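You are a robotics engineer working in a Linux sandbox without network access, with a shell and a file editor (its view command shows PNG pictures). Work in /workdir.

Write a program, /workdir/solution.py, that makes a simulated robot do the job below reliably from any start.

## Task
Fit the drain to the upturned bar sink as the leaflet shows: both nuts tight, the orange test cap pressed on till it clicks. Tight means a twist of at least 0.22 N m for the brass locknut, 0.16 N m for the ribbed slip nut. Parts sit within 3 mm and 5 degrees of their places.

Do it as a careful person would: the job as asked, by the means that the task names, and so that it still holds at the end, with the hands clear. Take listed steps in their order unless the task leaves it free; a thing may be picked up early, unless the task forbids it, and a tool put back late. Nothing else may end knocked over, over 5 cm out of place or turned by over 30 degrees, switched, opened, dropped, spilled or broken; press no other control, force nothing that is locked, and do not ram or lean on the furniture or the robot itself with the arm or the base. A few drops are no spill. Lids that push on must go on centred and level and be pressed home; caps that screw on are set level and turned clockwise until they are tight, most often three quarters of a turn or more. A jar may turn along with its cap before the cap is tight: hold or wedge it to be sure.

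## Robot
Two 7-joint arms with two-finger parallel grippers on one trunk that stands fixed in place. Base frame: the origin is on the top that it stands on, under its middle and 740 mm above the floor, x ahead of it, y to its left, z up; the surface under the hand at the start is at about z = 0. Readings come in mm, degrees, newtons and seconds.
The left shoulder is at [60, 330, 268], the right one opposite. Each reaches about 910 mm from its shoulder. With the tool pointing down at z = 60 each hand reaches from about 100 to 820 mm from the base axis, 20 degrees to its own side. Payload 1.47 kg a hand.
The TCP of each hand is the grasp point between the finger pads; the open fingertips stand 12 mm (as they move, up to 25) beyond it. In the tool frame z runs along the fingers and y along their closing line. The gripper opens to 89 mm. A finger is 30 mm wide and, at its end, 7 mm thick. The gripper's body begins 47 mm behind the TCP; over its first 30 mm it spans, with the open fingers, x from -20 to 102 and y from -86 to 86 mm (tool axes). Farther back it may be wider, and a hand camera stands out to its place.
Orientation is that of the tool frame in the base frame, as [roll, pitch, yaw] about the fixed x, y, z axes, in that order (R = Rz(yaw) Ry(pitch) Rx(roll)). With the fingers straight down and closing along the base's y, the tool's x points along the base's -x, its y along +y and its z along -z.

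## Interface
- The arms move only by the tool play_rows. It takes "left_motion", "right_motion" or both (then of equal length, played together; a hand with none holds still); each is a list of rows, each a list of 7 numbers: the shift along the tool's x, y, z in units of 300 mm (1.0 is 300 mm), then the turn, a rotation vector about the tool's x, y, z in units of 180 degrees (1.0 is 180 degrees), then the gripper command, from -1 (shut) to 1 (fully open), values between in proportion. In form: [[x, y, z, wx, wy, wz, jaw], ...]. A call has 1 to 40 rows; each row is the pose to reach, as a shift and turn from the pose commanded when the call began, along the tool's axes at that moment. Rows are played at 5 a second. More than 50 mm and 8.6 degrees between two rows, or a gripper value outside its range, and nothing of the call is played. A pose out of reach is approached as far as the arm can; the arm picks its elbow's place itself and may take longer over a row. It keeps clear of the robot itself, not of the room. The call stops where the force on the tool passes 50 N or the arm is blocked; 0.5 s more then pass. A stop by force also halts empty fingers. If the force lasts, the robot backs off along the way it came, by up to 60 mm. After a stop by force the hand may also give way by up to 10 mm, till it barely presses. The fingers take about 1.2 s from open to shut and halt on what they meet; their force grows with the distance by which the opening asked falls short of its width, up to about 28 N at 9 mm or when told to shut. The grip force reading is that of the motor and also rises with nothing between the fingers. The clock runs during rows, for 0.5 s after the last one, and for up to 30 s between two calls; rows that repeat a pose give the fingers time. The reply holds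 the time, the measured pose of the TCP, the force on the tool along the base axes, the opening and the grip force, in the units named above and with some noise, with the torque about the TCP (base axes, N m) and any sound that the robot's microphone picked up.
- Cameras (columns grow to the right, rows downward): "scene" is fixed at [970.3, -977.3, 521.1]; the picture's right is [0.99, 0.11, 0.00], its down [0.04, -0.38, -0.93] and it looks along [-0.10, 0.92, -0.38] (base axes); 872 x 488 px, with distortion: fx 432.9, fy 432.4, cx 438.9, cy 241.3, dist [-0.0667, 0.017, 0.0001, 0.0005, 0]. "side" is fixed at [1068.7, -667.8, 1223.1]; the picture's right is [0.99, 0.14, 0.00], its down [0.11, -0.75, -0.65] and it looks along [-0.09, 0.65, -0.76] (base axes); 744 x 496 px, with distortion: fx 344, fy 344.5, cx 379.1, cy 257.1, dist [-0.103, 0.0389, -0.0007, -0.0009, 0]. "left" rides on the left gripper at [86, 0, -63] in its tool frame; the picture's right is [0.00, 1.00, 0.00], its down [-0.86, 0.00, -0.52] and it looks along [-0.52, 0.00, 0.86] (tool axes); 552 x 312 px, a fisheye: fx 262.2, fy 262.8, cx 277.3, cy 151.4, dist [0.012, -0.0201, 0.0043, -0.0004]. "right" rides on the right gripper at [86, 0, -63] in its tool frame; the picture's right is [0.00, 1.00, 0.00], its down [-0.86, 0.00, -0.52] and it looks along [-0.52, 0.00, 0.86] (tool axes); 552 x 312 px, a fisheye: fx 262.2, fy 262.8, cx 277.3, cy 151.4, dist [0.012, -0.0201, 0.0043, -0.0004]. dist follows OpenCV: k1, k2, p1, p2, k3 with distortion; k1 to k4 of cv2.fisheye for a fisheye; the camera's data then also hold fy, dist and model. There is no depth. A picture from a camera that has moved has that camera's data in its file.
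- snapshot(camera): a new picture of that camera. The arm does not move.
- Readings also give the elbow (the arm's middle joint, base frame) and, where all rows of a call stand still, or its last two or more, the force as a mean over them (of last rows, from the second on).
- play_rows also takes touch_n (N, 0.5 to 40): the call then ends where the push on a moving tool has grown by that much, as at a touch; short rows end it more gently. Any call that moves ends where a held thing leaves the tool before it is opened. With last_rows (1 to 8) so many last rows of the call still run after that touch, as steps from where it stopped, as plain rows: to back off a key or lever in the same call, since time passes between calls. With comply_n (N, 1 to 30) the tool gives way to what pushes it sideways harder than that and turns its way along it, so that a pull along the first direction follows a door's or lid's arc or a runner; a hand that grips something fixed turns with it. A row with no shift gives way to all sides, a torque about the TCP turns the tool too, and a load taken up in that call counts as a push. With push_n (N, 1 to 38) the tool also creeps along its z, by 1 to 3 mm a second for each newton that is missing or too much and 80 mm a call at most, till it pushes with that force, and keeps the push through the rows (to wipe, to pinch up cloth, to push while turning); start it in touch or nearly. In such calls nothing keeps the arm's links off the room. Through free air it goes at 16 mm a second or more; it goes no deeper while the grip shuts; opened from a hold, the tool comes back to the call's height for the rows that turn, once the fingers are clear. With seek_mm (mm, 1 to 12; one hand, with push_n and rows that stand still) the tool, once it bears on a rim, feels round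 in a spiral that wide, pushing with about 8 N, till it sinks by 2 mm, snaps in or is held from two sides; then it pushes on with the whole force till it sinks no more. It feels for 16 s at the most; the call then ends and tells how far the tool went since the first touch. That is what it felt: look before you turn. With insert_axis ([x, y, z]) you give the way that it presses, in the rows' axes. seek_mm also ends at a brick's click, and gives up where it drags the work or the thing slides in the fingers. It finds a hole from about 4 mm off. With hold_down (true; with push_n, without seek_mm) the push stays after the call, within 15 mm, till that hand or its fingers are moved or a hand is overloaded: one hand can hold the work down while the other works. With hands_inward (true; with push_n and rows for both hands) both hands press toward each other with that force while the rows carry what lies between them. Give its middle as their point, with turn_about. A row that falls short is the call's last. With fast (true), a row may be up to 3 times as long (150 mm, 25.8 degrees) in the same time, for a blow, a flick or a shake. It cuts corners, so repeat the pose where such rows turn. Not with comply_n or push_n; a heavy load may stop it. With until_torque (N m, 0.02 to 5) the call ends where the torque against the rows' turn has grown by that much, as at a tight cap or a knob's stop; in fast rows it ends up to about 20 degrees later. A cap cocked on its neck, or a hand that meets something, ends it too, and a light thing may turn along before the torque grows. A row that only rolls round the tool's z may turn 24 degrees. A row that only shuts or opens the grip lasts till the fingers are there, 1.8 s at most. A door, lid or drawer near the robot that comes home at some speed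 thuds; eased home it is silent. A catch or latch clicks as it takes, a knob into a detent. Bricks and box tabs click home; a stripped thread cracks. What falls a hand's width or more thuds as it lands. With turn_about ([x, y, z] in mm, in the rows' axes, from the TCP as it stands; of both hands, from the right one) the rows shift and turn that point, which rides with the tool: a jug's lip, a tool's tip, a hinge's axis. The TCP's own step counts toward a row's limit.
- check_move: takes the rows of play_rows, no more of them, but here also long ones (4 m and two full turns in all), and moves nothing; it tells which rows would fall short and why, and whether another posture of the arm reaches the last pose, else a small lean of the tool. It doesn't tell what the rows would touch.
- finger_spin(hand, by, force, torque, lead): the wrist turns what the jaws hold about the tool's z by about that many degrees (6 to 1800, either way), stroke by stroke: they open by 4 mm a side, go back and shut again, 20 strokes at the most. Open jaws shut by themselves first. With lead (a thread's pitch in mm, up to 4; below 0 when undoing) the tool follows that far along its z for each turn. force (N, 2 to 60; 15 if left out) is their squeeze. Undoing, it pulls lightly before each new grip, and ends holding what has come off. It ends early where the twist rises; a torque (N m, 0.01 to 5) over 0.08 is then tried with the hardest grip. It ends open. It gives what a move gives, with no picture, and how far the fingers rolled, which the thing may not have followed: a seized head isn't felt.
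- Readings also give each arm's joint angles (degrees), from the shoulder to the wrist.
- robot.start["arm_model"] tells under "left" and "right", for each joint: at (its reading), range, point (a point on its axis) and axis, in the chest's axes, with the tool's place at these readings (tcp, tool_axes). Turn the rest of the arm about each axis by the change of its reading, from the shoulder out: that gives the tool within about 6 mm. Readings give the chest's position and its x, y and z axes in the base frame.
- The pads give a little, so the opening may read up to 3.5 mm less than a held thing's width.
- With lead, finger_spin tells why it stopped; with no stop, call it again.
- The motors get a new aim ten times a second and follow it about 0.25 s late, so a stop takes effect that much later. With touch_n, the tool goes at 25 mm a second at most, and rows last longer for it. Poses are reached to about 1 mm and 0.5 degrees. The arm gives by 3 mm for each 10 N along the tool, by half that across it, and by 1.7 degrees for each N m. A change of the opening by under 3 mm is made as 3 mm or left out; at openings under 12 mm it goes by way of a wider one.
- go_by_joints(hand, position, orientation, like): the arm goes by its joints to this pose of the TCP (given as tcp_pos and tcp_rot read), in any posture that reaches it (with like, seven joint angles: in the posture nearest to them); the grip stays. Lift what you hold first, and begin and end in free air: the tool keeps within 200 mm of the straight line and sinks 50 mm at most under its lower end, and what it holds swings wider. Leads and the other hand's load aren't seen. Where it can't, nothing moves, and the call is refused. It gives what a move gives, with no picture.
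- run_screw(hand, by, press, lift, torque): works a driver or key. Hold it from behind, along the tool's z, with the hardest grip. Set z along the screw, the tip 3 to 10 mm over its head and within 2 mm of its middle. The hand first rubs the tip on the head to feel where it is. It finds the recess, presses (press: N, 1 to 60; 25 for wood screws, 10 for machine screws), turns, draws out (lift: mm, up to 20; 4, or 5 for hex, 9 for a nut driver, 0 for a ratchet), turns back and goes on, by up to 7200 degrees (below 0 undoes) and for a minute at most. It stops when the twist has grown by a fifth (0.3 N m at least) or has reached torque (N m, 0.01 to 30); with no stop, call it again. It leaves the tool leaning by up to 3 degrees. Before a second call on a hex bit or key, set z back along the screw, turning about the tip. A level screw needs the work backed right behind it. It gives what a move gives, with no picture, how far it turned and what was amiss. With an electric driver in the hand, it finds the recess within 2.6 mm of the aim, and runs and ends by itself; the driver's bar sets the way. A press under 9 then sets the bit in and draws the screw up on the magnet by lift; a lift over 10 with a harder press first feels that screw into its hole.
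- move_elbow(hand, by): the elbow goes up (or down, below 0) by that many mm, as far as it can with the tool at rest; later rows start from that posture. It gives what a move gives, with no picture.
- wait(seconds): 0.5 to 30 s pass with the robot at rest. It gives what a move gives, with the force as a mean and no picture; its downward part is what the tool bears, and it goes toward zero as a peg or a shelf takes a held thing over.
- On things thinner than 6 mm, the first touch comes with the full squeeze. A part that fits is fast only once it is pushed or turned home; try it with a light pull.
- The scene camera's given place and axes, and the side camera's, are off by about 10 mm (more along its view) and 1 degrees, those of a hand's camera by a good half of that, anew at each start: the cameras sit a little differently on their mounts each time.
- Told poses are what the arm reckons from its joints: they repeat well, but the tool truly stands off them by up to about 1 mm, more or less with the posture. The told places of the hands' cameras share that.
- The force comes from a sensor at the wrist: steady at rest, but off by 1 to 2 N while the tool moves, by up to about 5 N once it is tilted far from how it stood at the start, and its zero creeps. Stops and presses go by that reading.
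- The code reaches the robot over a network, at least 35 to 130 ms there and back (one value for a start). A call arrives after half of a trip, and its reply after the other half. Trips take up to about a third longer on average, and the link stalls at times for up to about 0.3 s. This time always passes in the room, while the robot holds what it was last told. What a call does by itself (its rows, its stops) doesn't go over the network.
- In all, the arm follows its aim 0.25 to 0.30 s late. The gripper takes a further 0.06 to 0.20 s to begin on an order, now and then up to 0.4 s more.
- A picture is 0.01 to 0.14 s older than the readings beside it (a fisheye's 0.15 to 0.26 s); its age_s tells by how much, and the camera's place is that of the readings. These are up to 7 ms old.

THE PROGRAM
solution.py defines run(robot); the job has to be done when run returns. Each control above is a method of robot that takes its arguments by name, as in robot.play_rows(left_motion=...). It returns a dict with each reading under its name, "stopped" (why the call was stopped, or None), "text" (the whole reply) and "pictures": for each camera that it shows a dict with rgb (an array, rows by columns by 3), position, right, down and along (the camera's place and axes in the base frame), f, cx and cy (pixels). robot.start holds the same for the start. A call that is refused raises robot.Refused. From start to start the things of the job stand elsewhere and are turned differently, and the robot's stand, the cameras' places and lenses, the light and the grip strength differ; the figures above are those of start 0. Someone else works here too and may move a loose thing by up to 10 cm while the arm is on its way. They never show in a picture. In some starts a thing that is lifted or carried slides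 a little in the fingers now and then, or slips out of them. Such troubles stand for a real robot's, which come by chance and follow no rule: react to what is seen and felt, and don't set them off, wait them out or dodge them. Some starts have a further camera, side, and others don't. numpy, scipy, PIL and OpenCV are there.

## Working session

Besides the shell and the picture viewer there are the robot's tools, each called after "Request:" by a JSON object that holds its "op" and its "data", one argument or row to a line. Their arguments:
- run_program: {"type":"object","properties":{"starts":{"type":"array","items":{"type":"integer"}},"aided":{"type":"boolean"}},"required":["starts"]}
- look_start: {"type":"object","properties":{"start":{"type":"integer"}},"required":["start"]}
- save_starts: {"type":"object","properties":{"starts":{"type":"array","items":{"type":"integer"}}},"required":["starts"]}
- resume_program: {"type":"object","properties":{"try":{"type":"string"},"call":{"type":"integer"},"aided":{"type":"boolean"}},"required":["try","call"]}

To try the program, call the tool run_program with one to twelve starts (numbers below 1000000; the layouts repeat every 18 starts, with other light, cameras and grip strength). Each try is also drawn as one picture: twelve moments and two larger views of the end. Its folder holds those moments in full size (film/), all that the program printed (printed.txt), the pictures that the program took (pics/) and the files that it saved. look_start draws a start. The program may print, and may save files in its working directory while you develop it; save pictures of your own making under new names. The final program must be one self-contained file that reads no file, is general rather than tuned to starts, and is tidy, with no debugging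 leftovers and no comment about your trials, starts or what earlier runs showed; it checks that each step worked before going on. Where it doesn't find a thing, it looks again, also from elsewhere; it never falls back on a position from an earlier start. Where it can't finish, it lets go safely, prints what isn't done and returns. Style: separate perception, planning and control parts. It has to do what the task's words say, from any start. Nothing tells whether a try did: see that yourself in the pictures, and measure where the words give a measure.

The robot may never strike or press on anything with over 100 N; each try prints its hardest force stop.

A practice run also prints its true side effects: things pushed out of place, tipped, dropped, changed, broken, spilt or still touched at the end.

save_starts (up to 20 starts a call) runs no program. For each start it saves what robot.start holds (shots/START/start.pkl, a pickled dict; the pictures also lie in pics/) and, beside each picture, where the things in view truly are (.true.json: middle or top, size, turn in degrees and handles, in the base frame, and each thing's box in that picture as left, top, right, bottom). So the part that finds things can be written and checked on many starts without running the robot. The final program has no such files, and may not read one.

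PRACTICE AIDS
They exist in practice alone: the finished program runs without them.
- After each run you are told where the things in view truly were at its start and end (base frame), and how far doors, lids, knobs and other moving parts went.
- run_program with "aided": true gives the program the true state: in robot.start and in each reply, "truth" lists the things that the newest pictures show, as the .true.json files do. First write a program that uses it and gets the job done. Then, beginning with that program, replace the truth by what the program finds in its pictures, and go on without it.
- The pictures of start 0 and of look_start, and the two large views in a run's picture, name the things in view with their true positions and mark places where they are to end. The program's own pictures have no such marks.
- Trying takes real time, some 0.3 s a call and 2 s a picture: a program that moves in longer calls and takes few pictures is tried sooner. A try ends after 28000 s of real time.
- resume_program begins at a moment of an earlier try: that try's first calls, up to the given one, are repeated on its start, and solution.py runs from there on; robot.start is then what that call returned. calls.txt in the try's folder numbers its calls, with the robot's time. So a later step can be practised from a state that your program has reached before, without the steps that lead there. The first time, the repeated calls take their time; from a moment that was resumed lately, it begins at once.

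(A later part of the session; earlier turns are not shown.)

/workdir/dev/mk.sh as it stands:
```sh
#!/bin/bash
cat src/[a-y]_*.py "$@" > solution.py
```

Request:
{"op": "run_program", "data": {
  "starts": [108,109,110,111,112,113,114,116,118,120,122,125],
  "aided": true
}}

```text
start 108: the program ran to its end; ended at 1037 s after 766 calls; force stops 1, the hardest at 50 N; side effects: none; picture: runs/087_start108/film.png
truly, at the start (base frame, mm): upturned bar sink middle [492.0, 37.0, 70.0], turned -74.0 degrees; rubber gasket middle [609.0, -223.0, 23.0], turned 101.0 degrees; friction ring middle [544.0, -308.0, 22.0], turned 101.0 degrees; tailpiece washer middle [474.0, 485.0, 6.0], turned 35.0 degrees; flanged tailpiece middle [472.0, 310.0, 47.0], turned 163.0 degrees; brass locknut middle [452.0, -255.0, 27.0], turned 101.0 degrees; ribbed slip nut middle [633.0, 443.0, 9.0], turned -54.0 degrees; test cap middle [346.0, 393.0, 10.0], turned -162.0 degrees; leaflet middle [199.0, -36.0, 133.0], turned 90.0 degrees; pipe board middle [490.0, 360.0, 15.0], turned 90.0 degrees
truly, at the end (base frame, mm): upturned bar sink middle [492.0, 37.0, 70.0], turned -74.0 degrees; rubber gasket middle [492.0, 38.0, 102.0], turned 177.0 degrees; friction ring middle [492.0, 37.0, 105.0], turned 73.0 degrees; tailpiece washer middle [474.0, 485.0, 6.0], turned 35.0 degrees; flanged tailpiece middle [472.0, 310.0, 47.0], turned 163.0 degrees; brass locknut middle [469.0, -252.0, 27.0], turned 99.0 degrees; ribbed slip nut middle [633.0, 443.0, 9.0], turned -54.0 degrees; test cap middle [346.0, 393.0, 10.0], turned -162.0 degrees; pipe board middle [490.0, 360.0, 15.0], turned 90.0 degrees; ring board middle [552.0, -275.0, 11.0], turned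 99.0 degrees
p19 [ 545 -168    7] t11 OK ['the fingers did not clos', 'the P is not seen in the', 'the fingers did not clos', 'the fingers did not clos']
p40 [ 500 -174    6] t10 OK []
p45 [ 531 -160    1] t0 OK ['a finger met something b', 'a finger met something b', 'a finger met something b', 'a finger met something b', 'a finger met something b']
>> Setback: the right arm was stopped: stopped in row 3 (right hand): the held thing left the tool; the commanded pose is now the measured one.
>> Setback: the friction ring is not in the hand.
>> Setback: the friction ring is no longer where it was.
>> Setback: no safe way there was found.
>> Setback: the right arm was stopped: stopped (right hand): the held thing left the tool; the commanded pose is now the measured one.
>> Setback: the friction ring is not in the hand.
>> Fitted: friction ring.
done 2/7, 99 pictures, cpu 125s, wall 1163s

start 109: the program ran to its end; ended at 509 s after 387 calls; force stops 0; side effects: none; picture: runs/087_start109/film.png
truly, at the start (base frame, mm): upturned bar sink middle [479.0, 4.0, 70.0], turned -168.0 degrees; rubber gasket middle [583.0, -278.0, 23.0], turned 88.0 degrees; friction ring middle [500.0, -344.0, 22.0], turned 88.0 degrees; tailpiece washer middle [584.0, 227.0, 8.0], turned -32.0 degrees; flanged tailpiece middle [318.0, 363.0, 17.0], turned 88.0 degrees; brass locknut middle [423.0, -271.0, 27.0], turned 88.0 degrees; ribbed slip nut middle [610.0, 446.0, 9.0], turned 179.0 degrees; test cap middle [543.0, 315.0, 19.0], turned 102.0 degrees; leaflet middle [190.0, 51.0, 133.0], turned 88.0 degrees; ring board middle [501.0, -309.0, 11.0], turned 88.0 degrees; pipe board middle [467.0, 308.0, 15.0], turned 96.0 degrees
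truly, at the end (base frame, mm): upturned bar sink middle [479.0, 4.0, 70.0], turned -168.0 degrees; rubber gasket middle [480.0, 5.0, 102.0], turned -7.0 degrees; friction ring middle [479.0, 4.0, 105.0], turned -111.0 degrees; tailpiece washer middle [584.0, 227.0, 8.0], turned -32.0 degrees; flanged tailpiece middle [318.0, 363.0, 17.0], turned 88.0 degrees; brass locknut middle [422.0, -270.0, 27.0], turned 88.0 degrees; ribbed slip nut middle [610.0, 446.0, 9.0], turned 179.0 degrees; test cap middle [543.0, 315.0, 19.0], turned 102.0 degrees; ring board middle [500.0, -309.0, 11.0], turned 87.0 degrees; pipe board middle [467.0, 308.0, 15.0], turned 96.0 degrees
truly, parts that move: teal box left front ear turns from 90 (shut) to 0 (open) degrees: 0 at the start, 0 to 0 on the way, 0 at the end; teal box left inner wall turns from 90 (shut) to 0 (open) degrees: 0 at the start, 0 to 0 on the way, 0 at the end; teal box left outer wall turns from 90 (shut) to 0 (open) degrees: 0 at the start, 0 to 0 on the way, 0 at the end; teal box front wall turns from 90 (shut) to 0 (open) degrees: 0 at the start, 0 to 0 on the way, 0 at the end; teal box right front ear turns from 90 (shut) to 0 (open) degrees: 0 at the start, 0 to 0 on the way, 0 at the end
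p19 [ 496 -205    6] t11 OK []
p24 [ 477 -212    8] t13 OK ['the fingers did not clos', 'a finger met something b', 'the fingers did not clos']
p42 [ 490 -212    7] t12 OK []
>> Fitted: friction ring.
done 2/7, 48 pictures, cpu 61s, wall 630s

start 110: the program ran to its end; ended at 370 s after 277 calls; force stops 0; side effects: none; picture: runs/087_start110/film.png
truly, at the start (base frame, mm): upturned bar sink middle [493.0, 123.0, 70.0], turned -21.0 degrees; rubber gasket middle [604.0, -173.0, 23.0], turned 96.0 degrees; friction ring middle [532.0, -251.0, 22.0], turned 96.0 degrees; tailpiece washer middle [373.0, 339.0, 6.0], turned 138.0 degrees; flanged tailpiece middle [350.0, 439.0, 38.0], turned -62.0 degrees; brass locknut middle [445.0, -190.0, 27.0], turned 96.0 degrees; ribbed slip nut middle [554.0, 548.0, 9.0], turned 114.0 degrees; test cap middle [634.0, 412.0, 10.0], turned 178.0 degrees; leaflet middle [197.0, 28.0, 133.0], turned 90.0 degrees; ring board middle [528.0, -216.0, 11.0], turned 96.0 degrees
truly, at the end (base frame, mm): upturned bar sink middle [493.0, 123.0, 70.0], turned -21.0 degrees; rubber gasket middle [494.0, 124.0, 102.0], turned 178.0 degrees; friction ring middle [494.0, 124.0, 105.0], turned 82.0 degrees; tailpiece washer middle [373.0, 339.0, 6.0], turned 138.0 degrees; flanged tailpiece middle [350.0, 439.0, 38.0], turned -62.0 degrees; brass locknut middle [448.0, -188.0, 27.0], turned 96.0 degrees; ribbed slip nut middle [554.0, 548.0, 9.0], turned 114.0 degrees; test cap middle [634.0, 412.0, 10.0], turned 178.0 degrees; pipe board middle [490.0, 410.0, 15.0], turned 90.0 degrees
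p19 [ 494 -123    8] t13 OK []
p25 [ 528 -109    6] t10 OK []
p31 [ 499 -107    6] t9 OK []
>> Fitted: friction ring.
done 2/7, 37 pictures, cpu 42s, wall 483s

start 111: the program ran to its end; ended at 456 s after 337 calls; force stops 0; side effects: none; picture: runs/087_start111/film.png
truly, at the start (base frame, mm): upturned bar sink middle [497.0, 12.0, 70.0], turned 99.0 degrees; rubber gasket middle [543.0, -245.0, 23.0], turned 107.0 degrees; friction ring middle [488.0, -335.0, 22.0], turned 107.0 degrees; tailpiece washer middle [400.0, 307.0, 6.0], turned -47.0 degrees; flanged tailpiece middle [510.0, 258.0, 17.0], turned 162.0 degrees; brass locknut middle [390.0, -292.0, 27.0], turned 107.0 degrees; ribbed slip nut middle [367.0, 418.0, 9.0], turned -86.0 degrees; test cap middle [618.0, 353.0, 16.0], turned 163.0 degrees; leaflet middle [179.0, -22.0, 133.0], turned 95.0 degrees; ring board middle [477.0, -302.0, 11.0], turned 107.0 degrees; pipe board middle [517.0, 399.0, 15.0], turned 80.0 degrees
truly, at the end (base frame, mm): upturned bar sink middle [497.0, 12.0, 70.0], turned 99.0 degrees; rubber gasket middle [498.0, 12.0, 102.0], turned -173.0 degrees; friction ring middle [497.0, 12.0, 105.0], turned 81.0 degrees; tailpiece washer middle [400.0, 307.0, 6.0], turned -47.0 degrees; flanged tailpiece middle [510.0, 258.0, 17.0], turned 162.0 degrees; brass locknut middle [390.0, -292.0, 27.0], turned 107.0 degrees; ribbed slip nut middle [367.0, 418.0, 9.0], turned -86.0 degrees; test cap middle [618.0, 353.0, 16.0], turned 163.0 degrees; pipe board middle [517.0, 399.0, 15.0], turned 80.0 degrees; ring board middle [477.0, -302.0, 11.0], turned 107.0 degrees
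p21 [ 496 -188    7] t11 OK []
p26 [ 483 -218   10] t0 OK []
p32 [ 483 -179    1] t0 OK ['a finger met something b']
>> Fitted: friction ring.
done 2/7, 41 pictures, cpu 51s, wall 549s

start 112: the program ran to its end; ended at 369 s after 274 calls; force stops 0; side effects: none; picture: runs/087_start112/film.png
truly, at the start (base frame, mm): upturned bar sink middle [420.0, 36.0, 70.0], turned 51.0 degrees; rubber gasket middle [280.0, -229.0, 23.0], turned 45.0 degrees; friction ring middle [174.0, -221.0, 22.0], turned 45.0 degrees; tailpiece washer middle [680.0, 70.0, 6.0], turned -172.0 degrees; flanged tailpiece middle [476.0, 290.0, 17.0], turned -126.0 degrees; brass locknut middle [168.0, -115.0, 27.0], turned 45.0 degrees; ribbed slip nut middle [718.0, 267.0, 15.0], turned -118.0 degrees; test cap middle [588.0, 177.0, 19.0], turned 101.0 degrees; leaflet middle [281.0, 324.0, 133.0], turned 46.0 degrees; pipe board middle [618.0, 230.0, 15.0], turned 47.0 degrees; ring board middle [199.0, -196.0, 11.0], turned 45.0 degrees
truly, at the end (base frame, mm): upturned bar sink middle [420.0, 36.0, 70.0], turned 51.0 degrees; rubber gasket middle [420.0, 37.0, 102.0], turned -179.0 degrees; friction ring middle [420.0, 35.0, 105.0], turned 42.0 degrees; tailpiece washer middle [680.0, 70.0, 6.0], turned -172.0 degrees; flanged tailpiece middle [476.0, 290.0, 17.0], turned -126.0 degrees; brass locknut middle [168.0, -115.0, 27.0], turned 45.0 degrees; ribbed slip nut middle [718.0, 267.0, 15.0], turned -118.0 degrees; test cap middle [588.0, 177.0, 19.0], turned 101.0 degrees; pipe board middle [618.0, 230.0, 15.0], turned 47.0 degrees; leaflet middle [281.0, 324.0, 133.0], turned 46.0 degrees
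p21 [ 262 -105    6] t10 OK []
p26 [ 277 -146    9] t15 OK []
p31 [ 288 -132    6] t10 OK []
>> Fitted: friction ring.
done 2/7, 37 pictures, cpu 39s, wall 473s

start 113: the program ran to its end; ended at 496 s after 365 calls; force stops 0; side effects: none; picture: runs/087_start113/film.png
truly, at the start (base frame, mm): upturned bar sink middle [512.0, 29.0, 70.0], turned 161.0 degrees; rubber gasket middle [559.0, -259.0, 23.0], turned 82.0 degrees; friction ring middle [470.0, -317.0, 22.0], turned 82.0 degrees; tailpiece washer middle [386.0, 319.0, 11.0], turned 130.0 degrees; flanged tailpiece middle [549.0, 218.0, 17.0], turned -5.0 degrees; brass locknut middle [401.0, -237.0, 27.0], turned 82.0 degrees; ribbed slip nut middle [635.0, 463.0, 9.0], turned 164.0 degrees; test cap middle [467.0, 263.0, 16.0], turned -70.0 degrees; leaflet middle [192.0, 26.0, 133.0], turned 89.0 degrees; pipe board middle [490.0, 360.0, 15.0], turned 90.0 degrees; ring board middle [475.0, -283.0, 11.0], turned 82.0 degrees
truly, at the end (base frame, mm): upturned bar sink middle [512.0, 29.0, 70.0], turned 161.0 degrees; rubber gasket middle [512.0, 29.0, 102.0], turned 2.0 degrees; friction ring middle [512.0, 28.0, 105.0], turned -149.0 degrees; tailpiece washer middle [386.0, 319.0, 11.0], turned 130.0 degrees; flanged tailpiece middle [549.0, 218.0, 17.0], turned -5.0 degrees; brass locknut middle [395.0, -227.0, 27.0], turned 79.0 degrees; ribbed slip nut middle [635.0, 463.0, 9.0], turned 164.0 degrees; test cap middle [467.0, 263.0, 16.0], turned -70.0 degrees; pipe board middle [490.0, 360.0, 15.0], turned 90.0 degrees
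p19 [ 476 -194    9] t16 OK []
p24 [ 501 -173    6] t9 OK []
p29 [ 470 -186    8] t13 OK ['the fingers did not clos', 'the fingers did not clos']
>> Fitted: friction ring.
done 2/7, 45 pictures, cpu 57s, wall 625s

start 114: the program ran to its end; ended at 484 s after 358 calls; force stops 2, the hardest at 50 N; side effects: none; picture: runs/087_start114/film.png
truly, at the start (base frame, mm): upturned bar sink middle [479.0, 42.0, 70.0], turned 86.0 degrees; rubber gasket middle [589.0, -205.0, 23.0], turned 98.0 degrees; friction ring middle [519.0, -285.0, 22.0], turned 98.0 degrees; tailpiece washer middle [503.0, 228.0, 6.0], turned 54.0 degrees; flanged tailpiece middle [557.0, 467.0, 38.0], turned 13.0 degrees; brass locknut middle [431.0, -227.0, 27.0], turned 98.0 degrees; ribbed slip nut middle [350.0, 413.0, 9.0], turned 178.0 degrees; test cap middle [528.0, 395.0, 19.0], turned 75.0 degrees; leaflet middle [187.0, -16.0, 133.0], turned 91.0 degrees; ring board middle [515.0, -251.0, 11.0], turned 98.0 degrees; pipe board middle [490.0, 360.0, 15.0], turned 90.0 degrees
truly, at the end (base frame, mm): upturned bar sink middle [479.0, 45.0, 70.0], turned 87.0 degrees; rubber gasket middle [479.0, 45.0, 102.0], turned -1.0 degrees; friction ring middle [480.0, 45.0, 105.0], turned -150.0 degrees; tailpiece washer middle [503.0, 228.0, 6.0], turned 54.0 degrees; flanged tailpiece middle [557.0, 467.0, 38.0], turned 13.0 degrees; brass locknut middle [430.0, -227.0, 27.0], turned 98.0 degrees; ribbed slip nut middle [350.0, 413.0, 9.0], turned 178.0 degrees; test cap middle [528.0, 395.0, 19.0], turned 75.0 degrees; pipe board middle [490.0, 360.0, 15.0], turned 90.0 degrees
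p19 [ 484 -137    1] t0 OK ['the fingers did not clos', 'the fingers did not clos', 'the fingers did not clos']
p34 [ 491 -154    7] t12 OK []
p39 [ 489 -158    8] t13 OK []
>> Fitted: friction ring.
done 2/7, 45 pictures, cpu 53s, wall 601s

start 116: the program ran to its end; ended at 382 s after 287 calls; force stops 0; side effects: none; picture: runs/087_start116/film.png
truly, at the start (base frame, mm): upturned bar sink middle [498.0, 78.0, 70.0], turned -107.0 degrees; rubber gasket middle [569.0, -175.0, 23.0], turned 87.0 degrees; friction ring middle [485.0, -240.0, 22.0], turned 87.0 degrees; tailpiece washer middle [496.0, 395.0, 15.0], turned -85.0 degrees; flanged tailpiece middle [350.0, 403.0, 17.0], turned 85.0 degrees; brass locknut middle [410.0, -166.0, 27.0], turned 87.0 degrees; ribbed slip nut middle [349.0, 296.0, 9.0], turned -27.0 degrees; test cap middle [632.0, 343.0, 10.0], turned -113.0 degrees; leaflet middle [215.0, -10.0, 133.0], turned 90.0 degrees; ring board middle [487.0, -205.0, 11.0], turned 87.0 degrees; pipe board middle [490.0, 360.0, 15.0], turned 90.0 degrees
truly, at the end (base frame, mm): upturned bar sink middle [498.0, 78.0, 70.0], turned -107.0 degrees; rubber gasket middle [499.0, 79.0, 102.0], turned -173.0 degrees; friction ring middle [498.0, 78.0, 105.0], turned 46.0 degrees; tailpiece washer middle [496.0, 395.0, 15.0], turned -85.0 degrees; flanged tailpiece middle [350.0, 403.0, 17.0], turned 85.0 degrees; brass locknut middle [409.0, -165.0, 27.0], turned 87.0 degrees; ribbed slip nut middle [349.0, 296.0, 9.0], turned -27.0 degrees; test cap middle [632.0, 343.0, 10.0], turned -113.0 degrees; pipe board middle [490.0, 360.0, 15.0], turned 90.0 degrees
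p19 [ 478 -103    7] t11 OK []
p24 [ 484 -106    7] t12 OK []
p29 [497 -93   7] t7 OK []
>> Fitted: friction ring.
done 2/7, 35 pictures, cpu 41s, wall 492s

start 118: the program ran to its end; ended at 409 s after 293 calls; force stops 0; side effects: none; picture: runs/087_start118/film.png
truly, at the start (base frame, mm): upturned bar sink middle [476.0, 30.0, 70.0], turned 104.0 degrees; rubber gasket middle [590.0, -233.0, 23.0], turned 103.0 degrees; friction ring middle [528.0, -319.0, 22.0], turned 103.0 degrees; tailpiece washer middle [376.0, 274.0, 6.0], turned 117.0 degrees; flanged tailpiece middle [419.0, 507.0, 18.0], turned 3.0 degrees; brass locknut middle [434.0, -269.0, 27.0], turned 103.0 degrees; ribbed slip nut middle [623.0, 234.0, 9.0], turned 1.0 degrees; test cap middle [554.0, 492.0, 10.0], turned -22.0 degrees; pipe board middle [490.0, 360.0, 15.0], turned 90.0 degrees; leaflet middle [170.0, -30.0, 133.0], turned 87.0 degrees
truly, at the end (base frame, mm): upturned bar sink middle [476.0, 30.0, 70.0], turned 104.0 degrees; rubber gasket middle [476.0, 29.0, 102.0], turned -178.0 degrees; friction ring middle [475.0, 30.0, 105.0], turned 72.0 degrees; tailpiece washer middle [376.0, 274.0, 6.0], turned 117.0 degrees; flanged tailpiece middle [419.0, 507.0, 18.0], turned 3.0 degrees; brass locknut middle [434.0, -269.0, 27.0], turned 103.0 degrees; ribbed slip nut middle [623.0, 234.0, 9.0], turned 1.0 degrees; test cap middle [554.0, 492.0, 10.0], turned -22.0 degrees; pipe board middle [490.0, 360.0, 15.0], turned 90.0 degrees; ring board middle [520.0, -285.0, 11.0], turned 103.0 degrees
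p21 [ 486 -197    8] t14 OK []
p26 [ 493 -195    8] t14 OK []
p31 [ 505 -178    6] t10 OK []
>> Fitted: friction ring.
done 2/7, 37 pictures, cpu 41s, wall 500s

start 120: the program ran to its end; ended at 483 s after 360 calls; force stops 0; side effects: none; picture: runs/087_start120/film.png
truly, at the start (base frame, mm): upturned bar sink middle [514.0, 72.0, 70.0], turned 99.0 degrees; rubber gasket middle [623.0, -174.0, 23.0], turned 87.0 degrees; friction ring middle [539.0, -240.0, 22.0], turned 87.0 degrees; tailpiece washer middle [402.0, 423.0, 15.0], turned -179.0 degrees; flanged tailpiece middle [627.0, 347.0, 38.0], turned -101.0 degrees; brass locknut middle [463.0, -166.0, 27.0], turned 87.0 degrees; ribbed slip nut middle [481.0, 550.0, 14.0], turned -145.0 degrees; test cap middle [406.0, 276.0, 10.0], turned -4.0 degrees; leaflet middle [182.0, 42.0, 133.0], turned 91.0 degrees
truly, at the end (base frame, mm): upturned bar sink middle [514.0, 72.0, 70.0], turned 99.0 degrees; rubber gasket middle [513.0, 72.0, 102.0], turned 31.0 degrees; friction ring middle [515.0, 72.0, 105.0], turned 136.0 degrees; tailpiece washer middle [402.0, 423.0, 15.0], turned -179.0 degrees; flanged tailpiece middle [627.0, 347.0, 38.0], turned -101.0 degrees; brass locknut middle [471.0, -160.0, 27.0], turned 85.0 degrees; ribbed slip nut middle [481.0, 550.0, 14.0], turned -145.0 degrees; test cap middle [406.0, 276.0, 10.0], turned -4.0 degrees; pipe board middle [467.0, 443.0, 15.0], turned 105.0 degrees
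p19 [ 524 -104    7] t12 OK ['the fingers did not clos', 'the fingers did not clos']
p32 [521 -88   7] t7 OK []
p37 [ 551 -112    8] t15 OK []
>> Fitted: friction ring.
done 2/7, 43 pictures, cpu 54s, wall 617s

start 122: the program ran to its end; ended at 603 s after 431 calls; force stops 0; side effects: none; picture: runs/087_start122/film.png
truly, at the start (base frame, mm): upturned bar sink middle [481.0, 107.0, 70.0], turned 160.0 degrees; rubber gasket middle [604.0, -225.0, 23.0], turned 86.0 degrees; friction ring middle [519.0, -289.0, 22.0], turned 86.0 degrees; tailpiece washer middle [349.0, 469.0, 6.0], turned -74.0 degrees; flanged tailpiece middle [439.0, 374.0, 47.0], turned 6.0 degrees; brass locknut middle [444.0, -213.0, 27.0], turned 86.0 degrees; ribbed slip nut middle [631.0, 447.0, 9.0], turned -114.0 degrees; test cap middle [484.0, 522.0, 10.0], turned -1.0 degrees; leaflet middle [175.0, 33.0, 133.0], turned 87.0 degrees; ring board middle [521.0, -254.0, 11.0], turned 86.0 degrees
truly, at the end (base frame, mm): upturned bar sink middle [481.0, 107.0, 70.0], turned 160.0 degrees; rubber gasket middle [480.0, 107.0, 102.0], turned 29.0 degrees; friction ring middle [480.0, 107.0, 105.0], turned 47.0 degrees; tailpiece washer middle [349.0, 469.0, 6.0], turned -74.0 degrees; flanged tailpiece middle [439.0, 374.0, 47.0], turned 6.0 degrees; brass locknut middle [444.0, -213.0, 27.0], turned 86.0 degrees; ribbed slip nut middle [631.0, 447.0, 9.0], turned -114.0 degrees; test cap middle [484.0, 522.0, 10.0], turned -1.0 degrees; pipe board middle [488.0, 403.0, 15.0], turned 89.0 degrees; ring board middle [521.0, -254.0, 11.0], turned 86.0 degrees
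p21 [ 501 -146    6] t10 OK []
p28 [ 512 -135    1] t0 OK ['a finger met something b', 'a finger met something b', 'the fingers did not clos', 'the P is no longer where']
p46 [ 504 -160    8] t14 OK []
>> Fitted: friction ring.
done 2/7, 52 pictures, cpu 71s, wall 678s

start 125: the program ran to its end; ended at 361 s after 262 calls; force stops 0; side effects: none; picture: runs/087_start125/film.png
truly, at the start (base frame, mm): upturned bar sink middle [438.0, 35.0, 70.0], turned 48.0 degrees; rubber gasket middle [331.0, -248.0, 23.0], turned 31.0 degrees; friction ring middle [230.0, -216.0, 22.0], turned 31.0 degrees; tailpiece washer middle [674.0, 416.0, 11.0], turned -107.0 degrees; flanged tailpiece middle [702.0, 100.0, 38.0], turned 13.0 degrees; brass locknut middle [248.0, -111.0, 27.0], turned 31.0 degrees; ribbed slip nut middle [588.0, 155.0, 9.0], turned 46.0 degrees; test cap middle [714.0, 367.0, 19.0], turned -145.0 degrees; leaflet middle [277.0, 303.0, 133.0], turned 49.0 degrees
truly, at the end (base frame, mm): upturned bar sink middle [438.0, 35.0, 70.0], turned 48.0 degrees; rubber gasket middle [439.0, 36.0, 102.0], turned 161.0 degrees; friction ring middle [439.0, 35.0, 105.0], turned -135.0 degrees; tailpiece washer middle [674.0, 416.0, 11.0], turned -107.0 degrees; flanged tailpiece middle [702.0, 100.0, 38.0], turned 13.0 degrees; brass locknut middle [243.0, -106.0, 27.0], turned 31.0 degrees; ribbed slip nut middle [588.0, 155.0, 9.0], turned 46.0 degrees; test cap middle [714.0, 367.0, 19.0], turned -145.0 degrees; leaflet middle [277.0, 303.0, 133.0], turned 49.0 degrees; pipe board middle [690.0, 288.0, 15.0], turned 46.0 degrees
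truly, parts that move: teal box left front ear turns from 90 (shut) to 0 (open) degrees: 0 at the start, 0 to 0 on the way, 0 at the end; teal box front wall turns from 90 (shut) to 0 (open) degrees: 0 at the start, 0 to 0 on the way, 0 at the end; teal box right front ear turns from 90 (shut) to 0 (open) degrees: 0 at the start, 0 to 0 on the way, 0 at the end
p19 [ 315 -101    7] t12 OK []
p24 [321 -94   6] t10 OK []
p29 [312 -93   7] t11 OK []
>> Fitted: friction ring.
done 2/7, 35 pictures, cpu 40s, wall 465s
```

```bash
cd /workdir && dev/mk.sh && cp -r src dev/bak/src_ctx17a && cp solution.py dev/bak/solution_088.py && awk 'length>120' solution.py | wc -l; grep -n "SPY\|open(\|pickle\|truth" solution.py | head; python -m pyflakes solution.py 2>&1 | head; wc -l solution.py
```

```text
0
python3.13: No module named pyflakes
2872 solution.py
```

Request:
{"op": "run_program", "data": {
  "starts": [204,205,206,207,208,209,210,211,212,213,214,215]
}}

```text
start 204: the program ran to its end; ended at 960 s after 611 calls; force stops 0; side effects: none; picture: runs/088_start204/film.png
truly, at the start (base frame, mm): upturned bar sink middle [479.0, 42.0, 70.0], turned 86.0 degrees; rubber gasket middle [589.0, -205.0, 23.0], turned 98.0 degrees; friction ring middle [519.0, -286.0, 22.0], turned 98.0 degrees; tailpiece washer middle [503.0, 228.0, 6.0], turned 54.0 degrees; flanged tailpiece middle [557.0, 467.0, 38.0], turned 13.0 degrees; brass locknut middle [431.0, -227.0, 27.0], turned 98.0 degrees; ribbed slip nut middle [350.0, 413.0, 9.0], turned 178.0 degrees; test cap middle [528.0, 395.0, 19.0], turned 75.0 degrees; leaflet middle [187.0, -16.0, 133.0], turned 91.0 degrees
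truly, at the end (base frame, mm): upturned bar sink middle [479.0, 39.0, 70.0], turned 85.0 degrees; rubber gasket middle [478.0, 38.0, 102.0], turned 11.0 degrees; friction ring middle [479.0, 39.0, 105.0], turned 179.0 degrees; flanged tailpiece middle [479.0, 39.0, 180.0], turned 103.0 degrees; brass locknut middle [479.0, 39.0, 111.0], turned -158.0 degrees; ribbed slip nut middle [479.0, 39.0, 140.0], turned 118.0 degrees; test cap middle [479.0, 39.0, 212.0], turned 105.0 degrees; pipe board middle [490.0, 360.0, 15.0], turned 90.0 degrees; ring board middle [515.0, -251.0, 11.0], turned 98.0 degrees
truly, parts that move: teal box left front ear turns from 90 (shut) to 0 (open) degrees: 0 at the start, 0 to 0 on the way, 0 at the end; teal box left inner wall turns from 90 (shut) to 0 (open) degrees: 0 at the start, 0 to 0 on the way, 0 at the end; teal box left outer wall turns from 90 (shut) to 0 (open) degrees: 0 at the start, 0 to 0 on the way, 0 at the end; teal box front wall turns from 90 (shut) to 0 (open) degrees: 0 at the start, 0 to 0 on the way, 0 at the end; teal box right front ear turns from 90 (shut) to 0 (open) degrees: 0 at the start, 0 to 0 on the way, 0 at the end; teal box right inner wall turns from 90 (shut) to 0 (open) degrees: 0 at the start, 0 to 0 on the way, 0 at the end; teal box right outer wall turns from 90 (shut) to 0 (open) degrees: 0 at the start, 0 to 0 on the way, 0 at the end
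Fitted: rubber gasket.
Fitted: friction ring.
Fitted: locknut.
Fitted: tailpiece washer.
Fitted: tailpiece.
Fitted: slip nut.
Fitted: test cap.

start 205: the program ran to its end; ended at 963 s after 671 calls; force stops 0; side effects: none; picture: runs/088_start205/film.png
truly, at the start (base frame, mm): upturned bar sink middle [516.0, 10.0, 70.0], turned 91.0 degrees; rubber gasket middle [569.0, -235.0, 23.0], turned 101.0 degrees; friction ring middle [504.0, -319.0, 22.0], turned 101.0 degrees; tailpiece washer middle [349.0, 229.0, 6.0], turned 169.0 degrees; flanged tailpiece middle [426.0, 484.0, 17.0], turned 168.0 degrees; brass locknut middle [412.0, -266.0, 27.0], turned 101.0 degrees; ribbed slip nut middle [606.0, 268.0, 13.0], turned 97.0 degrees; test cap middle [632.0, 356.0, 10.0], turned 92.0 degrees; leaflet middle [212.0, -57.0, 133.0], turned 84.0 degrees; pipe board middle [490.0, 360.0, 15.0], turned 90.0 degrees
truly, at the end (base frame, mm): upturned bar sink middle [519.0, 8.0, 70.0], turned 82.0 degrees; rubber gasket middle [518.0, 7.0, 102.0], turned 169.0 degrees; friction ring middle [520.0, 7.0, 105.0], turned 165.0 degrees; tailpiece washer middle [520.0, 8.0, 141.0], turned 16.0 degrees; flanged tailpiece middle [520.0, 8.0, 180.0], turned 46.0 degrees; brass locknut middle [519.0, 8.0, 111.0], turned 166.0 degrees; ribbed slip nut middle [519.0, 8.0, 140.0], turned 83.0 degrees; test cap middle [520.0, 8.0, 212.0], turned 62.0 degrees; pipe board middle [490.0, 360.0, 15.0], turned 90.0 degrees; ring board middle [498.0, -285.0, 11.0], turned 101.0 degrees
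Fitted: rubber gasket.
Fitted: friction ring.
Fitted: locknut.
Fitted: tailpiece washer.
Fitted: tailpiece.
Setback: the slip nut is no longer where it was.
Fitted: slip nut.
Fitted: test cap.

start 206: the program ran to its end; ended at 1730 s after 1093 calls; force stops 0; side effects: none; picture: runs/088_start206/film.png
truly, at the start (base frame, mm): upturned bar sink middle [498.0, 78.0, 70.0], turned -107.0 degrees; rubber gasket middle [569.0, -175.0, 23.0], turned 87.0 degrees; friction ring middle [485.0, -240.0, 22.0], turned 87.0 degrees; tailpiece washer middle [496.0, 395.0, 15.0], turned -85.0 degrees; flanged tailpiece middle [350.0, 403.0, 17.0], turned 85.0 degrees; brass locknut middle [410.0, -166.0, 27.0], turned 87.0 degrees; ribbed slip nut middle [349.0, 296.0, 9.0], turned -27.0 degrees; test cap middle [632.0, 343.0, 10.0], turned -113.0 degrees; leaflet middle [215.0, -10.0, 133.0], turned 90.0 degrees; ring board middle [487.0, -205.0, 11.0], turned 87.0 degrees; pipe board middle [490.0, 360.0, 15.0], turned 90.0 degrees
truly, at the end (base frame, mm): upturned bar sink middle [498.0, 77.0, 70.0], turned -107.0 degrees; rubber gasket middle [498.0, 78.0, 102.0], turned 171.0 degrees; friction ring middle [497.0, 78.0, 105.0], turned -177.0 degrees; tailpiece washer middle [498.0, 77.0, 141.0], turned -54.0 degrees; flanged tailpiece middle [241.0, 775.0, -698.0], turned 170.0 degrees; brass locknut middle [498.0, 77.0, 111.0], turned 157.0 degrees; ribbed slip nut middle [349.0, 296.0, 9.0], turned -27.0 degrees; test cap middle [632.0, 343.0, 10.0], turned -113.0 degrees; pipe board middle [491.0, 359.0, 15.0], turned 90.0 degrees
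Fitted: rubber gasket.
Fitted: friction ring.
Fitted: locknut.
Fitted: tailpiece washer.
Setback: the left arm was stopped: stopped (left hand): the held thing left the tool; the commanded pose is now the measured one.
Setback: the tailpiece is not in the hand.
Setback: the tailpiece was not found.
Setback: the tailpiece was not found.
Setback: the tailpiece was not found.
Setback: the tailpiece was not found.
Setback: the tailpiece was not found.
Setback: the tailpiece was not found.
Setback: the tailpiece was not found.
Setback: the tailpiece was not found.
Setback: the tailpiece was not found.
Setback: the tailpiece was not found.
Setback: the tailpiece was not found.
Setback: the tailpiece was not found.
Stopped: the tailpiece was not found. Not done: tailpiece, slip nut, test cap.

start 207: the program ran to its end; ended at 909 s after 620 calls; force stops 0; side effects: none; picture: runs/088_start207/film.png
truly, at the start (base frame, mm): upturned bar sink middle [497.0, 30.0, 70.0], turned 165.0 degrees; rubber gasket middle [579.0, -245.0, 23.0], turned 108.0 degrees; friction ring middle [525.0, -336.0, 22.0], turned 108.0 degrees; tailpiece washer middle [624.0, 468.0, 6.0], turned -16.0 degrees; flanged tailpiece middle [393.0, 527.0, 17.0], turned 24.0 degrees; brass locknut middle [427.0, -295.0, 27.0], turned 108.0 degrees; ribbed slip nut middle [529.0, 482.0, 18.0], turned -94.0 degrees; test cap middle [494.0, 262.0, 10.0], turned -30.0 degrees; leaflet middle [197.0, -42.0, 133.0], turned 87.0 degrees; pipe board middle [509.0, 399.0, 15.0], turned 94.0 degrees; ring board middle [514.0, -303.0, 11.0], turned 108.0 degrees
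truly, at the end (base frame, mm): upturned bar sink middle [494.0, 31.0, 70.0], turned 159.0 degrees; rubber gasket middle [494.0, 31.0, 102.0], turned -164.0 degrees; friction ring middle [494.0, 31.0, 105.0], turned 8.0 degrees; tailpiece washer middle [495.0, 32.0, 141.0], turned -114.0 degrees; flanged tailpiece middle [495.0, 32.0, 180.0], turned -167.0 degrees; brass locknut middle [494.0, 31.0, 111.0], turned -165.0 degrees; ribbed slip nut middle [494.0, 31.0, 140.0], turned -173.0 degrees; test cap middle [495.0, 32.0, 212.0], turned -79.0 degrees; pipe board middle [509.0, 399.0, 15.0], turned 94.0 degrees; ring board middle [514.0, -303.0, 11.0], turned 108.0 degrees
Fitted: rubber gasket.
Fitted: friction ring.
Fitted: locknut.
Setback: the tailpiece washer is no longer where it was.
Fitted: tailpiece washer.
Fitted: tailpiece.
Fitted: slip nut.
Fitted: test cap.

start 208: the program ran to its end; ended at 663 s after 480 calls; force stops 0; side effects: none; picture: runs/088_start208/film.png
truly, at the start (base frame, mm): upturned bar sink middle [476.0, 30.0, 70.0], turned 104.0 degrees; rubber gasket middle [590.0, -233.0, 23.0], turned 103.0 degrees; friction ring middle [528.0, -319.0, 22.0], turned 103.0 degrees; tailpiece washer middle [376.0, 274.0, 6.0], turned 117.0 degrees; flanged tailpiece middle [419.0, 507.0, 18.0], turned 3.0 degrees; brass locknut middle [434.0, -269.0, 27.0], turned 103.0 degrees; ribbed slip nut middle [623.0, 234.0, 9.0], turned 1.0 degrees; test cap middle [554.0, 492.0, 10.0], turned -22.0 degrees; leaflet middle [170.0, -30.0, 133.0], turned 87.0 degrees; ring board middle [520.0, -285.0, 11.0], turned 103.0 degrees; pipe board middle [490.0, 360.0, 15.0], turned 90.0 degrees
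truly, at the end (base frame, mm): upturned bar sink middle [476.0, 30.0, 70.0], turned 104.0 degrees; rubber gasket middle [477.0, 30.0, 102.0], turned -168.0 degrees; friction ring middle [476.0, 29.0, 105.0], turned -172.0 degrees; tailpiece washer middle [376.0, 274.0, 6.0], turned 117.0 degrees; flanged tailpiece middle [419.0, 507.0, 18.0], turned 3.0 degrees; brass locknut middle [434.0, -269.0, 27.0], turned 103.0 degrees; ribbed slip nut middle [623.0, 234.0, 9.0], turned 1.0 degrees; test cap middle [554.0, 492.0, 10.0], turned -22.0 degrees; pipe board middle [490.0, 360.0, 15.0], turned 90.0 degrees; ring board middle [520.0, -285.0, 11.0], turned 103.0 degrees
Fitted: rubber gasket.
Fitted: friction ring.
Setback: the locknut is no longer where it was.
Setback: the locknut is no longer where it was.
Setback: the locknut is no longer where it was.
Setback: the locknut is no longer where it was.
Setback: the locknut is no longer where it was.
Setback: the locknut is no longer where it was.
Setback: the locknut is no longer where it was.
Setback: the locknut is no longer where it was.
Setback: the locknut is no longer where it was.
Setback: the locknut is no longer where it was.
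Setback: the locknut is no longer where it was.
Setback: the locknut is no longer where it was.
Setback: the locknut is no longer where it was.
Setback: the locknut is no longer where it was.
Stopped: the locknut is no longer where it was. Not done: locknut, tailpiece washer, tailpiece, slip nut, test cap.

start 209: the program ran to its end; ended at 876 s after 555 calls; force stops 0; side effects: none; picture: runs/088_start209/film.png
truly, at the start (base frame, mm): upturned bar sink middle [491.0, 17.0, 70.0], turned 74.0 degrees; rubber gasket middle [629.0, -254.0, 23.0], turned 90.0 degrees; friction ring middle [550.0, -325.0, 22.0], turned 90.0 degrees; tailpiece washer middle [543.0, 307.0, 15.0], turned 160.0 degrees; flanged tailpiece middle [440.0, 341.0, 47.0], turned 84.0 degrees; brass locknut middle [469.0, -255.0, 27.0], turned 90.0 degrees; ribbed slip nut middle [533.0, 378.0, 18.0], turned -106.0 degrees; test cap middle [364.0, 303.0, 16.0], turned 105.0 degrees; leaflet middle [193.0, -4.0, 133.0], turned 85.0 degrees; pipe board middle [486.0, 320.0, 15.0], turned 68.0 degrees
truly, at the end (base frame, mm): upturned bar sink middle [490.0, 17.0, 70.0], turned 71.0 degrees; rubber gasket middle [489.0, 17.0, 102.0], turned 178.0 degrees; friction ring middle [490.0, 17.0, 105.0], turned 177.0 degrees; tailpiece washer middle [491.0, 18.0, 141.0], turned 92.0 degrees; flanged tailpiece middle [490.0, 18.0, 180.0], turned 32.0 degrees; brass locknut middle [490.0, 17.0, 111.0], turned 155.0 degrees; ribbed slip nut middle [490.0, 17.0, 140.0], turned 168.0 degrees; test cap middle [490.0, 18.0, 212.0], turned 49.0 degrees; ring board middle [549.0, -290.0, 11.0], turned 90.0 degrees; pipe board middle [486.0, 320.0, 15.0], turned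 68.0 degrees
Fitted: rubber gasket.
Fitted: friction ring.
Fitted: locknut.
Fitted: tailpiece washer.
Fitted: tailpiece.
Fitted: slip nut.
Fitted: test cap.

start 210: the program ran to its end; ended at 953 s after 619 calls; force stops 0; side effects: none; picture: runs/088_start210/film.png
truly, at the start (base frame, mm): upturned bar sink middle [514.0, 72.0, 70.0], turned 99.0 degrees; rubber gasket middle [623.0, -174.0, 23.0], turned 87.0 degrees; friction ring middle [539.0, -240.0, 22.0], turned 87.0 degrees; tailpiece washer middle [402.0, 423.0, 15.0], turned -179.0 degrees; flanged tailpiece middle [627.0, 347.0, 38.0], turned -101.0 degrees; brass locknut middle [463.0, -166.0, 27.0], turned 87.0 degrees; ribbed slip nut middle [481.0, 550.0, 14.0], turned -145.0 degrees; test cap middle [406.0, 276.0, 10.0], turned -4.0 degrees; leaflet middle [182.0, 42.0, 133.0], turned 91.0 degrees
truly, at the end (base frame, mm): upturned bar sink middle [511.0, 76.0, 70.0], turned 96.0 degrees; rubber gasket middle [512.0, 76.0, 102.0], turned -173.0 degrees; friction ring middle [511.0, 76.0, 105.0], turned 175.0 degrees; tailpiece washer middle [512.0, 76.0, 141.0], turned 92.0 degrees; flanged tailpiece middle [512.0, 77.0, 180.0], turned -19.0 degrees; brass locknut middle [511.0, 76.0, 111.0], turned 147.0 degrees; ribbed slip nut middle [511.0, 76.0, 140.0], turned -114.0 degrees; test cap middle [512.0, 77.0, 212.0], turned -107.0 degrees; pipe board middle [467.0, 443.0, 15.0], turned 105.0 degrees
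Fitted: rubber gasket.
Fitted: friction ring.
Fitted: locknut.
Fitted: tailpiece washer.
Setback: the tailpiece is no longer where it was.
Fitted: tailpiece.
Fitted: slip nut.
Fitted: test cap.

start 211: the program ran to its end; ended at 1024 s after 631 calls; force stops 0; side effects: none; picture: runs/088_start211/film.png
truly, at the start (base frame, mm): upturned bar sink middle [498.0, 9.0, 70.0], turned 12.0 degrees; rubber gasket middle [618.0, -266.0, 23.0], turned 77.0 degrees; friction ring middle [525.0, -316.0, 22.0], turned 77.0 degrees; tailpiece washer middle [621.0, 299.0, 17.0], turned 88.0 degrees; flanged tailpiece middle [370.0, 237.0, 38.0], turned -126.0 degrees; brass locknut middle [462.0, -230.0, 27.0], turned 77.0 degrees; ribbed slip nut middle [388.0, 424.0, 9.0], turned -25.0 degrees; test cap middle [634.0, 405.0, 19.0], turned -55.0 degrees; leaflet middle [194.0, 67.0, 133.0], turned 88.0 degrees; pipe board middle [548.0, 358.0, 15.0], turned 99.0 degrees
truly, at the end (base frame, mm): upturned bar sink middle [499.0, 14.0, 70.0], turned 10.0 degrees; rubber gasket middle [499.0, 14.0, 102.0], turned 164.0 degrees; friction ring middle [499.0, 14.0, 105.0], turned 163.0 degrees; tailpiece washer middle [500.0, 14.0, 141.0], turned -19.0 degrees; flanged tailpiece middle [500.0, 14.0, 180.0], turned -141.0 degrees; brass locknut middle [499.0, 14.0, 111.0], turned 151.0 degrees; ribbed slip nut middle [499.0, 14.0, 140.0], turned -36.0 degrees; test cap middle [500.0, 14.0, 212.0], turned 175.0 degrees; pipe board middle [548.0, 358.0, 15.0], turned 99.0 degrees; ring board middle [532.0, -282.0, 11.0], turned 77.0 degrees
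truly, parts that move: work light head turns from 0 (shut) to 60 (open) degrees: 0 at the start, 0 to 0 on the way, 0 at the end
Fitted: rubber gasket.
Fitted: friction ring.
Fitted: locknut.
Fitted: tailpiece washer.
Fitted: tailpiece.
Fitted: slip nut.
Fitted: test cap.

start 212: the program ran to its end; ended at 934 s after 588 calls; force stops 0; side effects: none; picture: runs/088_start212/film.png
truly, at the start (base frame, mm): upturned bar sink middle [481.0, 107.0, 70.0], turned 160.0 degrees; rubber gasket middle [604.0, -225.0, 23.0], turned 86.0 degrees; friction ring middle [519.0, -289.0, 22.0], turned 86.0 degrees; tailpiece washer middle [349.0, 469.0, 6.0], turned -74.0 degrees; flanged tailpiece middle [439.0, 374.0, 47.0], turned 6.0 degrees; brass locknut middle [444.0, -213.0, 27.0], turned 86.0 degrees; ribbed slip nut middle [631.0, 447.0, 9.0], turned -114.0 degrees; test cap middle [484.0, 522.0, 10.0], turned -1.0 degrees; leaflet middle [175.0, 33.0, 133.0], turned 87.0 degrees; ring board middle [521.0, -254.0, 11.0], turned 86.0 degrees
truly, at the end (base frame, mm): upturned bar sink middle [481.0, 104.0, 70.0], turned 159.0 degrees; rubber gasket middle [481.0, 104.0, 102.0], turned -24.0 degrees; friction ring middle [480.0, 104.0, 105.0], turned 178.0 degrees; tailpiece washer middle [481.0, 104.0, 141.0], turned -134.0 degrees; flanged tailpiece middle [480.0, 104.0, 180.0], turned 33.0 degrees; brass locknut middle [481.0, 104.0, 111.0], turned 151.0 degrees; ribbed slip nut middle [481.0, 104.0, 140.0], turned 111.0 degrees; test cap middle [480.0, 104.0, 212.0], turned -119.0 degrees; pipe board middle [488.0, 403.0, 15.0], turned 89.0 degrees; ring board middle [521.0, -254.0, 11.0], turned 86.0 degrees
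truly, parts that move: teal box left front ear turns from 90 (shut) to 0 (open) degrees: 0 at the start, 0 to 0 on the way, 0 at the end; teal box left inner wall turns from 90 (shut) to 0 (open) degrees: 0 at the start, 0 to 0 on the way, 0 at the end; teal box left outer wall turns from 90 (shut) to 0 (open) degrees: 0 at the start, 0 to 0 on the way, 0 at the end; teal box front wall turns from 90 (shut) to 0 (open) degrees: 0 at the start, 0 to 0 on the way, 0 at the end; teal box right front ear turns from 90 (shut) to 0 (open) degrees: 0 at the start, 0 to 0 on the way, 0 at the end; teal box right outer wall turns from 90 (shut) to 0 (open) degrees: 0 at the start, 0 to 0 on the way, 0 at the end; teal box right inner wall turns from 90 (shut) to 0 (open) degrees: 0 at the start, 0 to 0 on the way, 0 at the end
Fitted: rubber gasket.
Fitted: friction ring.
Fitted: locknut.
Fitted: tailpiece washer.
Fitted: tailpiece.
Fitted: slip nut.
Fitted: test cap.

start 213: the program ran to its end; ended at 983 s after 635 calls; force stops 0; side effects: none; picture: runs/088_start213/film.png
truly, at the start (base frame, mm): upturned bar sink middle [472.0, 13.0, 70.0], turned -79.0 degrees; rubber gasket middle [600.0, -234.0, 23.0], turned 95.0 degrees; friction ring middle [527.0, -310.0, 22.0], turned 95.0 degrees; tailpiece washer middle [626.0, 371.0, 6.0], turned -102.0 degrees; flanged tailpiece middle [627.0, 492.0, 38.0], turned 129.0 degrees; brass locknut middle [441.0, -248.0, 27.0], turned 95.0 degrees; ribbed slip nut middle [493.0, 491.0, 9.0], turned -45.0 degrees; test cap middle [370.0, 394.0, 19.0], turned -139.0 degrees; leaflet middle [181.0, -12.0, 133.0], turned 96.0 degrees; pipe board middle [462.0, 332.0, 15.0], turned 93.0 degrees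; ring board middle [524.0, -275.0, 11.0], turned 95.0 degrees
truly, at the end (base frame, mm): upturned bar sink middle [470.0, 9.0, 70.0], turned -80.0 degrees; rubber gasket middle [469.0, 9.0, 102.0], turned -2.0 degrees; friction ring middle [470.0, 9.0, 105.0], turned -4.0 degrees; tailpiece washer middle [470.0, 9.0, 141.0], turned -136.0 degrees; flanged tailpiece middle [470.0, 10.0, 180.0], turned -39.0 degrees; brass locknut middle [470.0, 9.0, 111.0], turned -164.0 degrees; ribbed slip nut middle [470.0, 9.0, 140.0], turned -4.0 degrees; test cap middle [470.0, 10.0, 212.0], turned -97.0 degrees; pipe board middle [462.0, 332.0, 15.0], turned 93.0 degrees; ring board middle [524.0, -275.0, 11.0], turned 95.0 degrees
Fitted: rubber gasket.
Fitted: friction ring.
Fitted: locknut.
Fitted: tailpiece washer.
Setback: the tailpiece is no longer where it was.
Fitted: tailpiece.
Fitted: slip nut.
Fitted: test cap.

start 214: the program ran to its end; ended at 986 s after 680 calls; force stops 0; side effects: none; picture: runs/088_start214/film.png
truly, at the start (base frame, mm): upturned bar sink middle [490.0, 89.0, 70.0], turned 9.0 degrees; rubber gasket middle [616.0, -184.0, 23.0], turned 91.0 degrees; friction ring middle [537.0, -256.0, 22.0], turned 91.0 degrees; tailpiece washer middle [523.0, 548.0, 6.0], turned -24.0 degrees; flanged tailpiece middle [531.0, 281.0, 38.0], turned -12.0 degrees; brass locknut middle [456.0, -188.0, 27.0], turned 91.0 degrees; ribbed slip nut middle [629.0, 502.0, 9.0], turned 59.0 degrees; test cap middle [368.0, 297.0, 10.0], turned 109.0 degrees; leaflet middle [200.0, -9.0, 133.0], turned 96.0 degrees
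truly, at the end (base frame, mm): upturned bar sink middle [490.0, 86.0, 70.0], turned 7.0 degrees; rubber gasket middle [490.0, 87.0, 102.0], turned 177.0 degrees; friction ring middle [489.0, 86.0, 105.0], turned 177.0 degrees; tailpiece washer middle [491.0, 86.0, 141.0], turned -136.0 degrees; flanged tailpiece middle [491.0, 86.0, 180.0], turned -87.0 degrees; brass locknut middle [490.0, 86.0, 111.0], turned 15.0 degrees; ribbed slip nut middle [490.0, 86.0, 140.0], turned -97.0 degrees; test cap middle [491.0, 86.0, 212.0], turned 48.0 degrees; pipe board middle [490.0, 410.0, 15.0], turned 90.0 degrees
Fitted: rubber gasket.
Fitted: friction ring.
Setback: the right arm was stopped: stopped in row 4 (right hand): the held thing left the tool; the commanded pose is now the measured one.
Setback: the locknut is not in the hand.
Fitted: locknut.
Setback: the left arm was stopped: stopped (left hand): the held thing left the tool; the commanded pose is now the measured one.
Setback: the tailpiece washer is not in the hand.
Fitted: tailpiece washer.
Fitted: tailpiece.
Fitted: slip nut.
Fitted: test cap.

start 215: the program ran to its end; ended at 864 s after 577 calls; force stops 0; side effects: none; picture: runs/088_start215/film.png
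truly, at the start (base frame, mm): upturned bar sink middle [438.0, 35.0, 70.0], turned 48.0 degrees; rubber gasket middle [331.0, -248.0, 23.0], turned 31.0 degrees; friction ring middle [230.0, -216.0, 22.0], turned 31.0 degrees; tailpiece washer middle [674.0, 416.0, 11.0], turned -107.0 degrees; flanged tailpiece middle [702.0, 100.0, 38.0], turned 13.0 degrees; brass locknut middle [248.0, -111.0, 27.0], turned 31.0 degrees; ribbed slip nut middle [588.0, 155.0, 9.0], turned 46.0 degrees; test cap middle [714.0, 367.0, 19.0], turned -145.0 degrees; leaflet middle [277.0, 303.0, 133.0], turned 49.0 degrees
truly, at the end (base frame, mm): upturned bar sink middle [439.0, 38.0, 70.0], turned 45.0 degrees; rubber gasket middle [439.0, 37.0, 102.0], turned 156.0 degrees; friction ring middle [439.0, 38.0, 105.0], turned -5.0 degrees; flanged tailpiece middle [440.0, 38.0, 180.0], turned 17.0 degrees; brass locknut middle [439.0, 38.0, 111.0], turned -161.0 degrees; ribbed slip nut middle [439.0, 38.0, 140.0], turned -30.0 degrees; test cap middle [440.0, 38.0, 212.0], turned 154.0 degrees; pipe board middle [690.0, 288.0, 15.0], turned 46.0 degrees; leaflet middle [277.0, 303.0, 133.0], turned 49.0 degrees
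Fitted: rubber gasket.
Fitted: friction ring.
Fitted: locknut.
Setback: the left arm was stopped: stopped in row 3 (left hand): the held thing left the tool; the commanded pose is now the measured one.
Setback: the tailpiece washer is not in the hand.
Fitted: tailpiece washer.
Fitted: tailpiece.
Fitted: slip nut.
Fitted: test cap.
```

```bash
cd /workdir; cat dev/pm.py; ls runs/088_start208 runs/088_start208/pics | head -30; grep -n snapshot runs/088_start208/calls.txt | sed -n 20,45p | cut -c1-120
```

```text
import sys,glob,re
from PIL import Image, ImageDraw
run=sys.argv[1]; lo,hi=int(sys.argv[2]),int(sys.argv[3])
fs=sorted([f for f in glob.glob(f'/workdir/runs/{run}/pics/*.png') if not f.split('/')[-1].startswith('000_')],key=lambda f:int(f.split('/')[-1].split('_')[0]))
calls=[l.split() for l in open(f'/workdir/runs/{run}/calls.txt') if 'snapshot' in l]
sel=[(f,c) for f,c in zip(fs,calls) if lo<=int(c[0])<=hi]
W,H=392,312; n=4
im=Image.new('RGB',(W*n,H*((len(sel)+n-1)//n)))
for i,(f,c) in enumerate(sel):
    p=Image.open(f).convert('RGB').crop((80,0,472,312))
    ImageDraw.Draw(p).text((5,5),f"call {c[0]} {c[1]}s {f.split('/')[-1]}",fill=(255,255,0))
    im.paste(p,((i%n)*W,(i//n)*H))
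im.save('/workdir/pics/m.png')
runs/088_start208:
calls.txt
film
film.png
pics
printed.txt
solution.py

runs/088_start208/pics:
000_left.json
000_left.png
000_right.json
000_right.png
000_scene.json
000_scene.png
000_side.json
000_side.png
007_right.json
007_right.png
013_right.json
013_right.png
016_right.json
016_right.png
021_right.json
021_right.png
030_right.json
030_right.png
039_right.json
039_right.png
079_left.json
169:169 225.3 s snapshot
175:175 233.3 s snapshot
181:181 241.2 s snapshot
187:187 251.4 s snapshot
192:192 260.1 s snapshot
198:198 268.3 s snapshot
204:204 276.9 s snapshot
209:209 284.3 s snapshot
217:217 297.3 s snapshot
222:222 303.1 s snapshot
227:227 308.8 s snapshot
233:233 317.2 s snapshot
238:238 323.4 s snapshot
241:241 326.4 s snapshot
247:247 331.4 s snapshot
253:253 336.4 s snapshot
260:260 345.2 s snapshot
266:266 355.0 s snapshot
271:271 362.3 s snapshot
277:277 370.6 s snapshot
283:283 380.5 s snapshot
288:288 387.1 s snapshot
296:296 400.2 s snapshot
301:301 405.9 s snapshot
306:306 411.8 s snapshot
312:312 421.7 s snapshot
```

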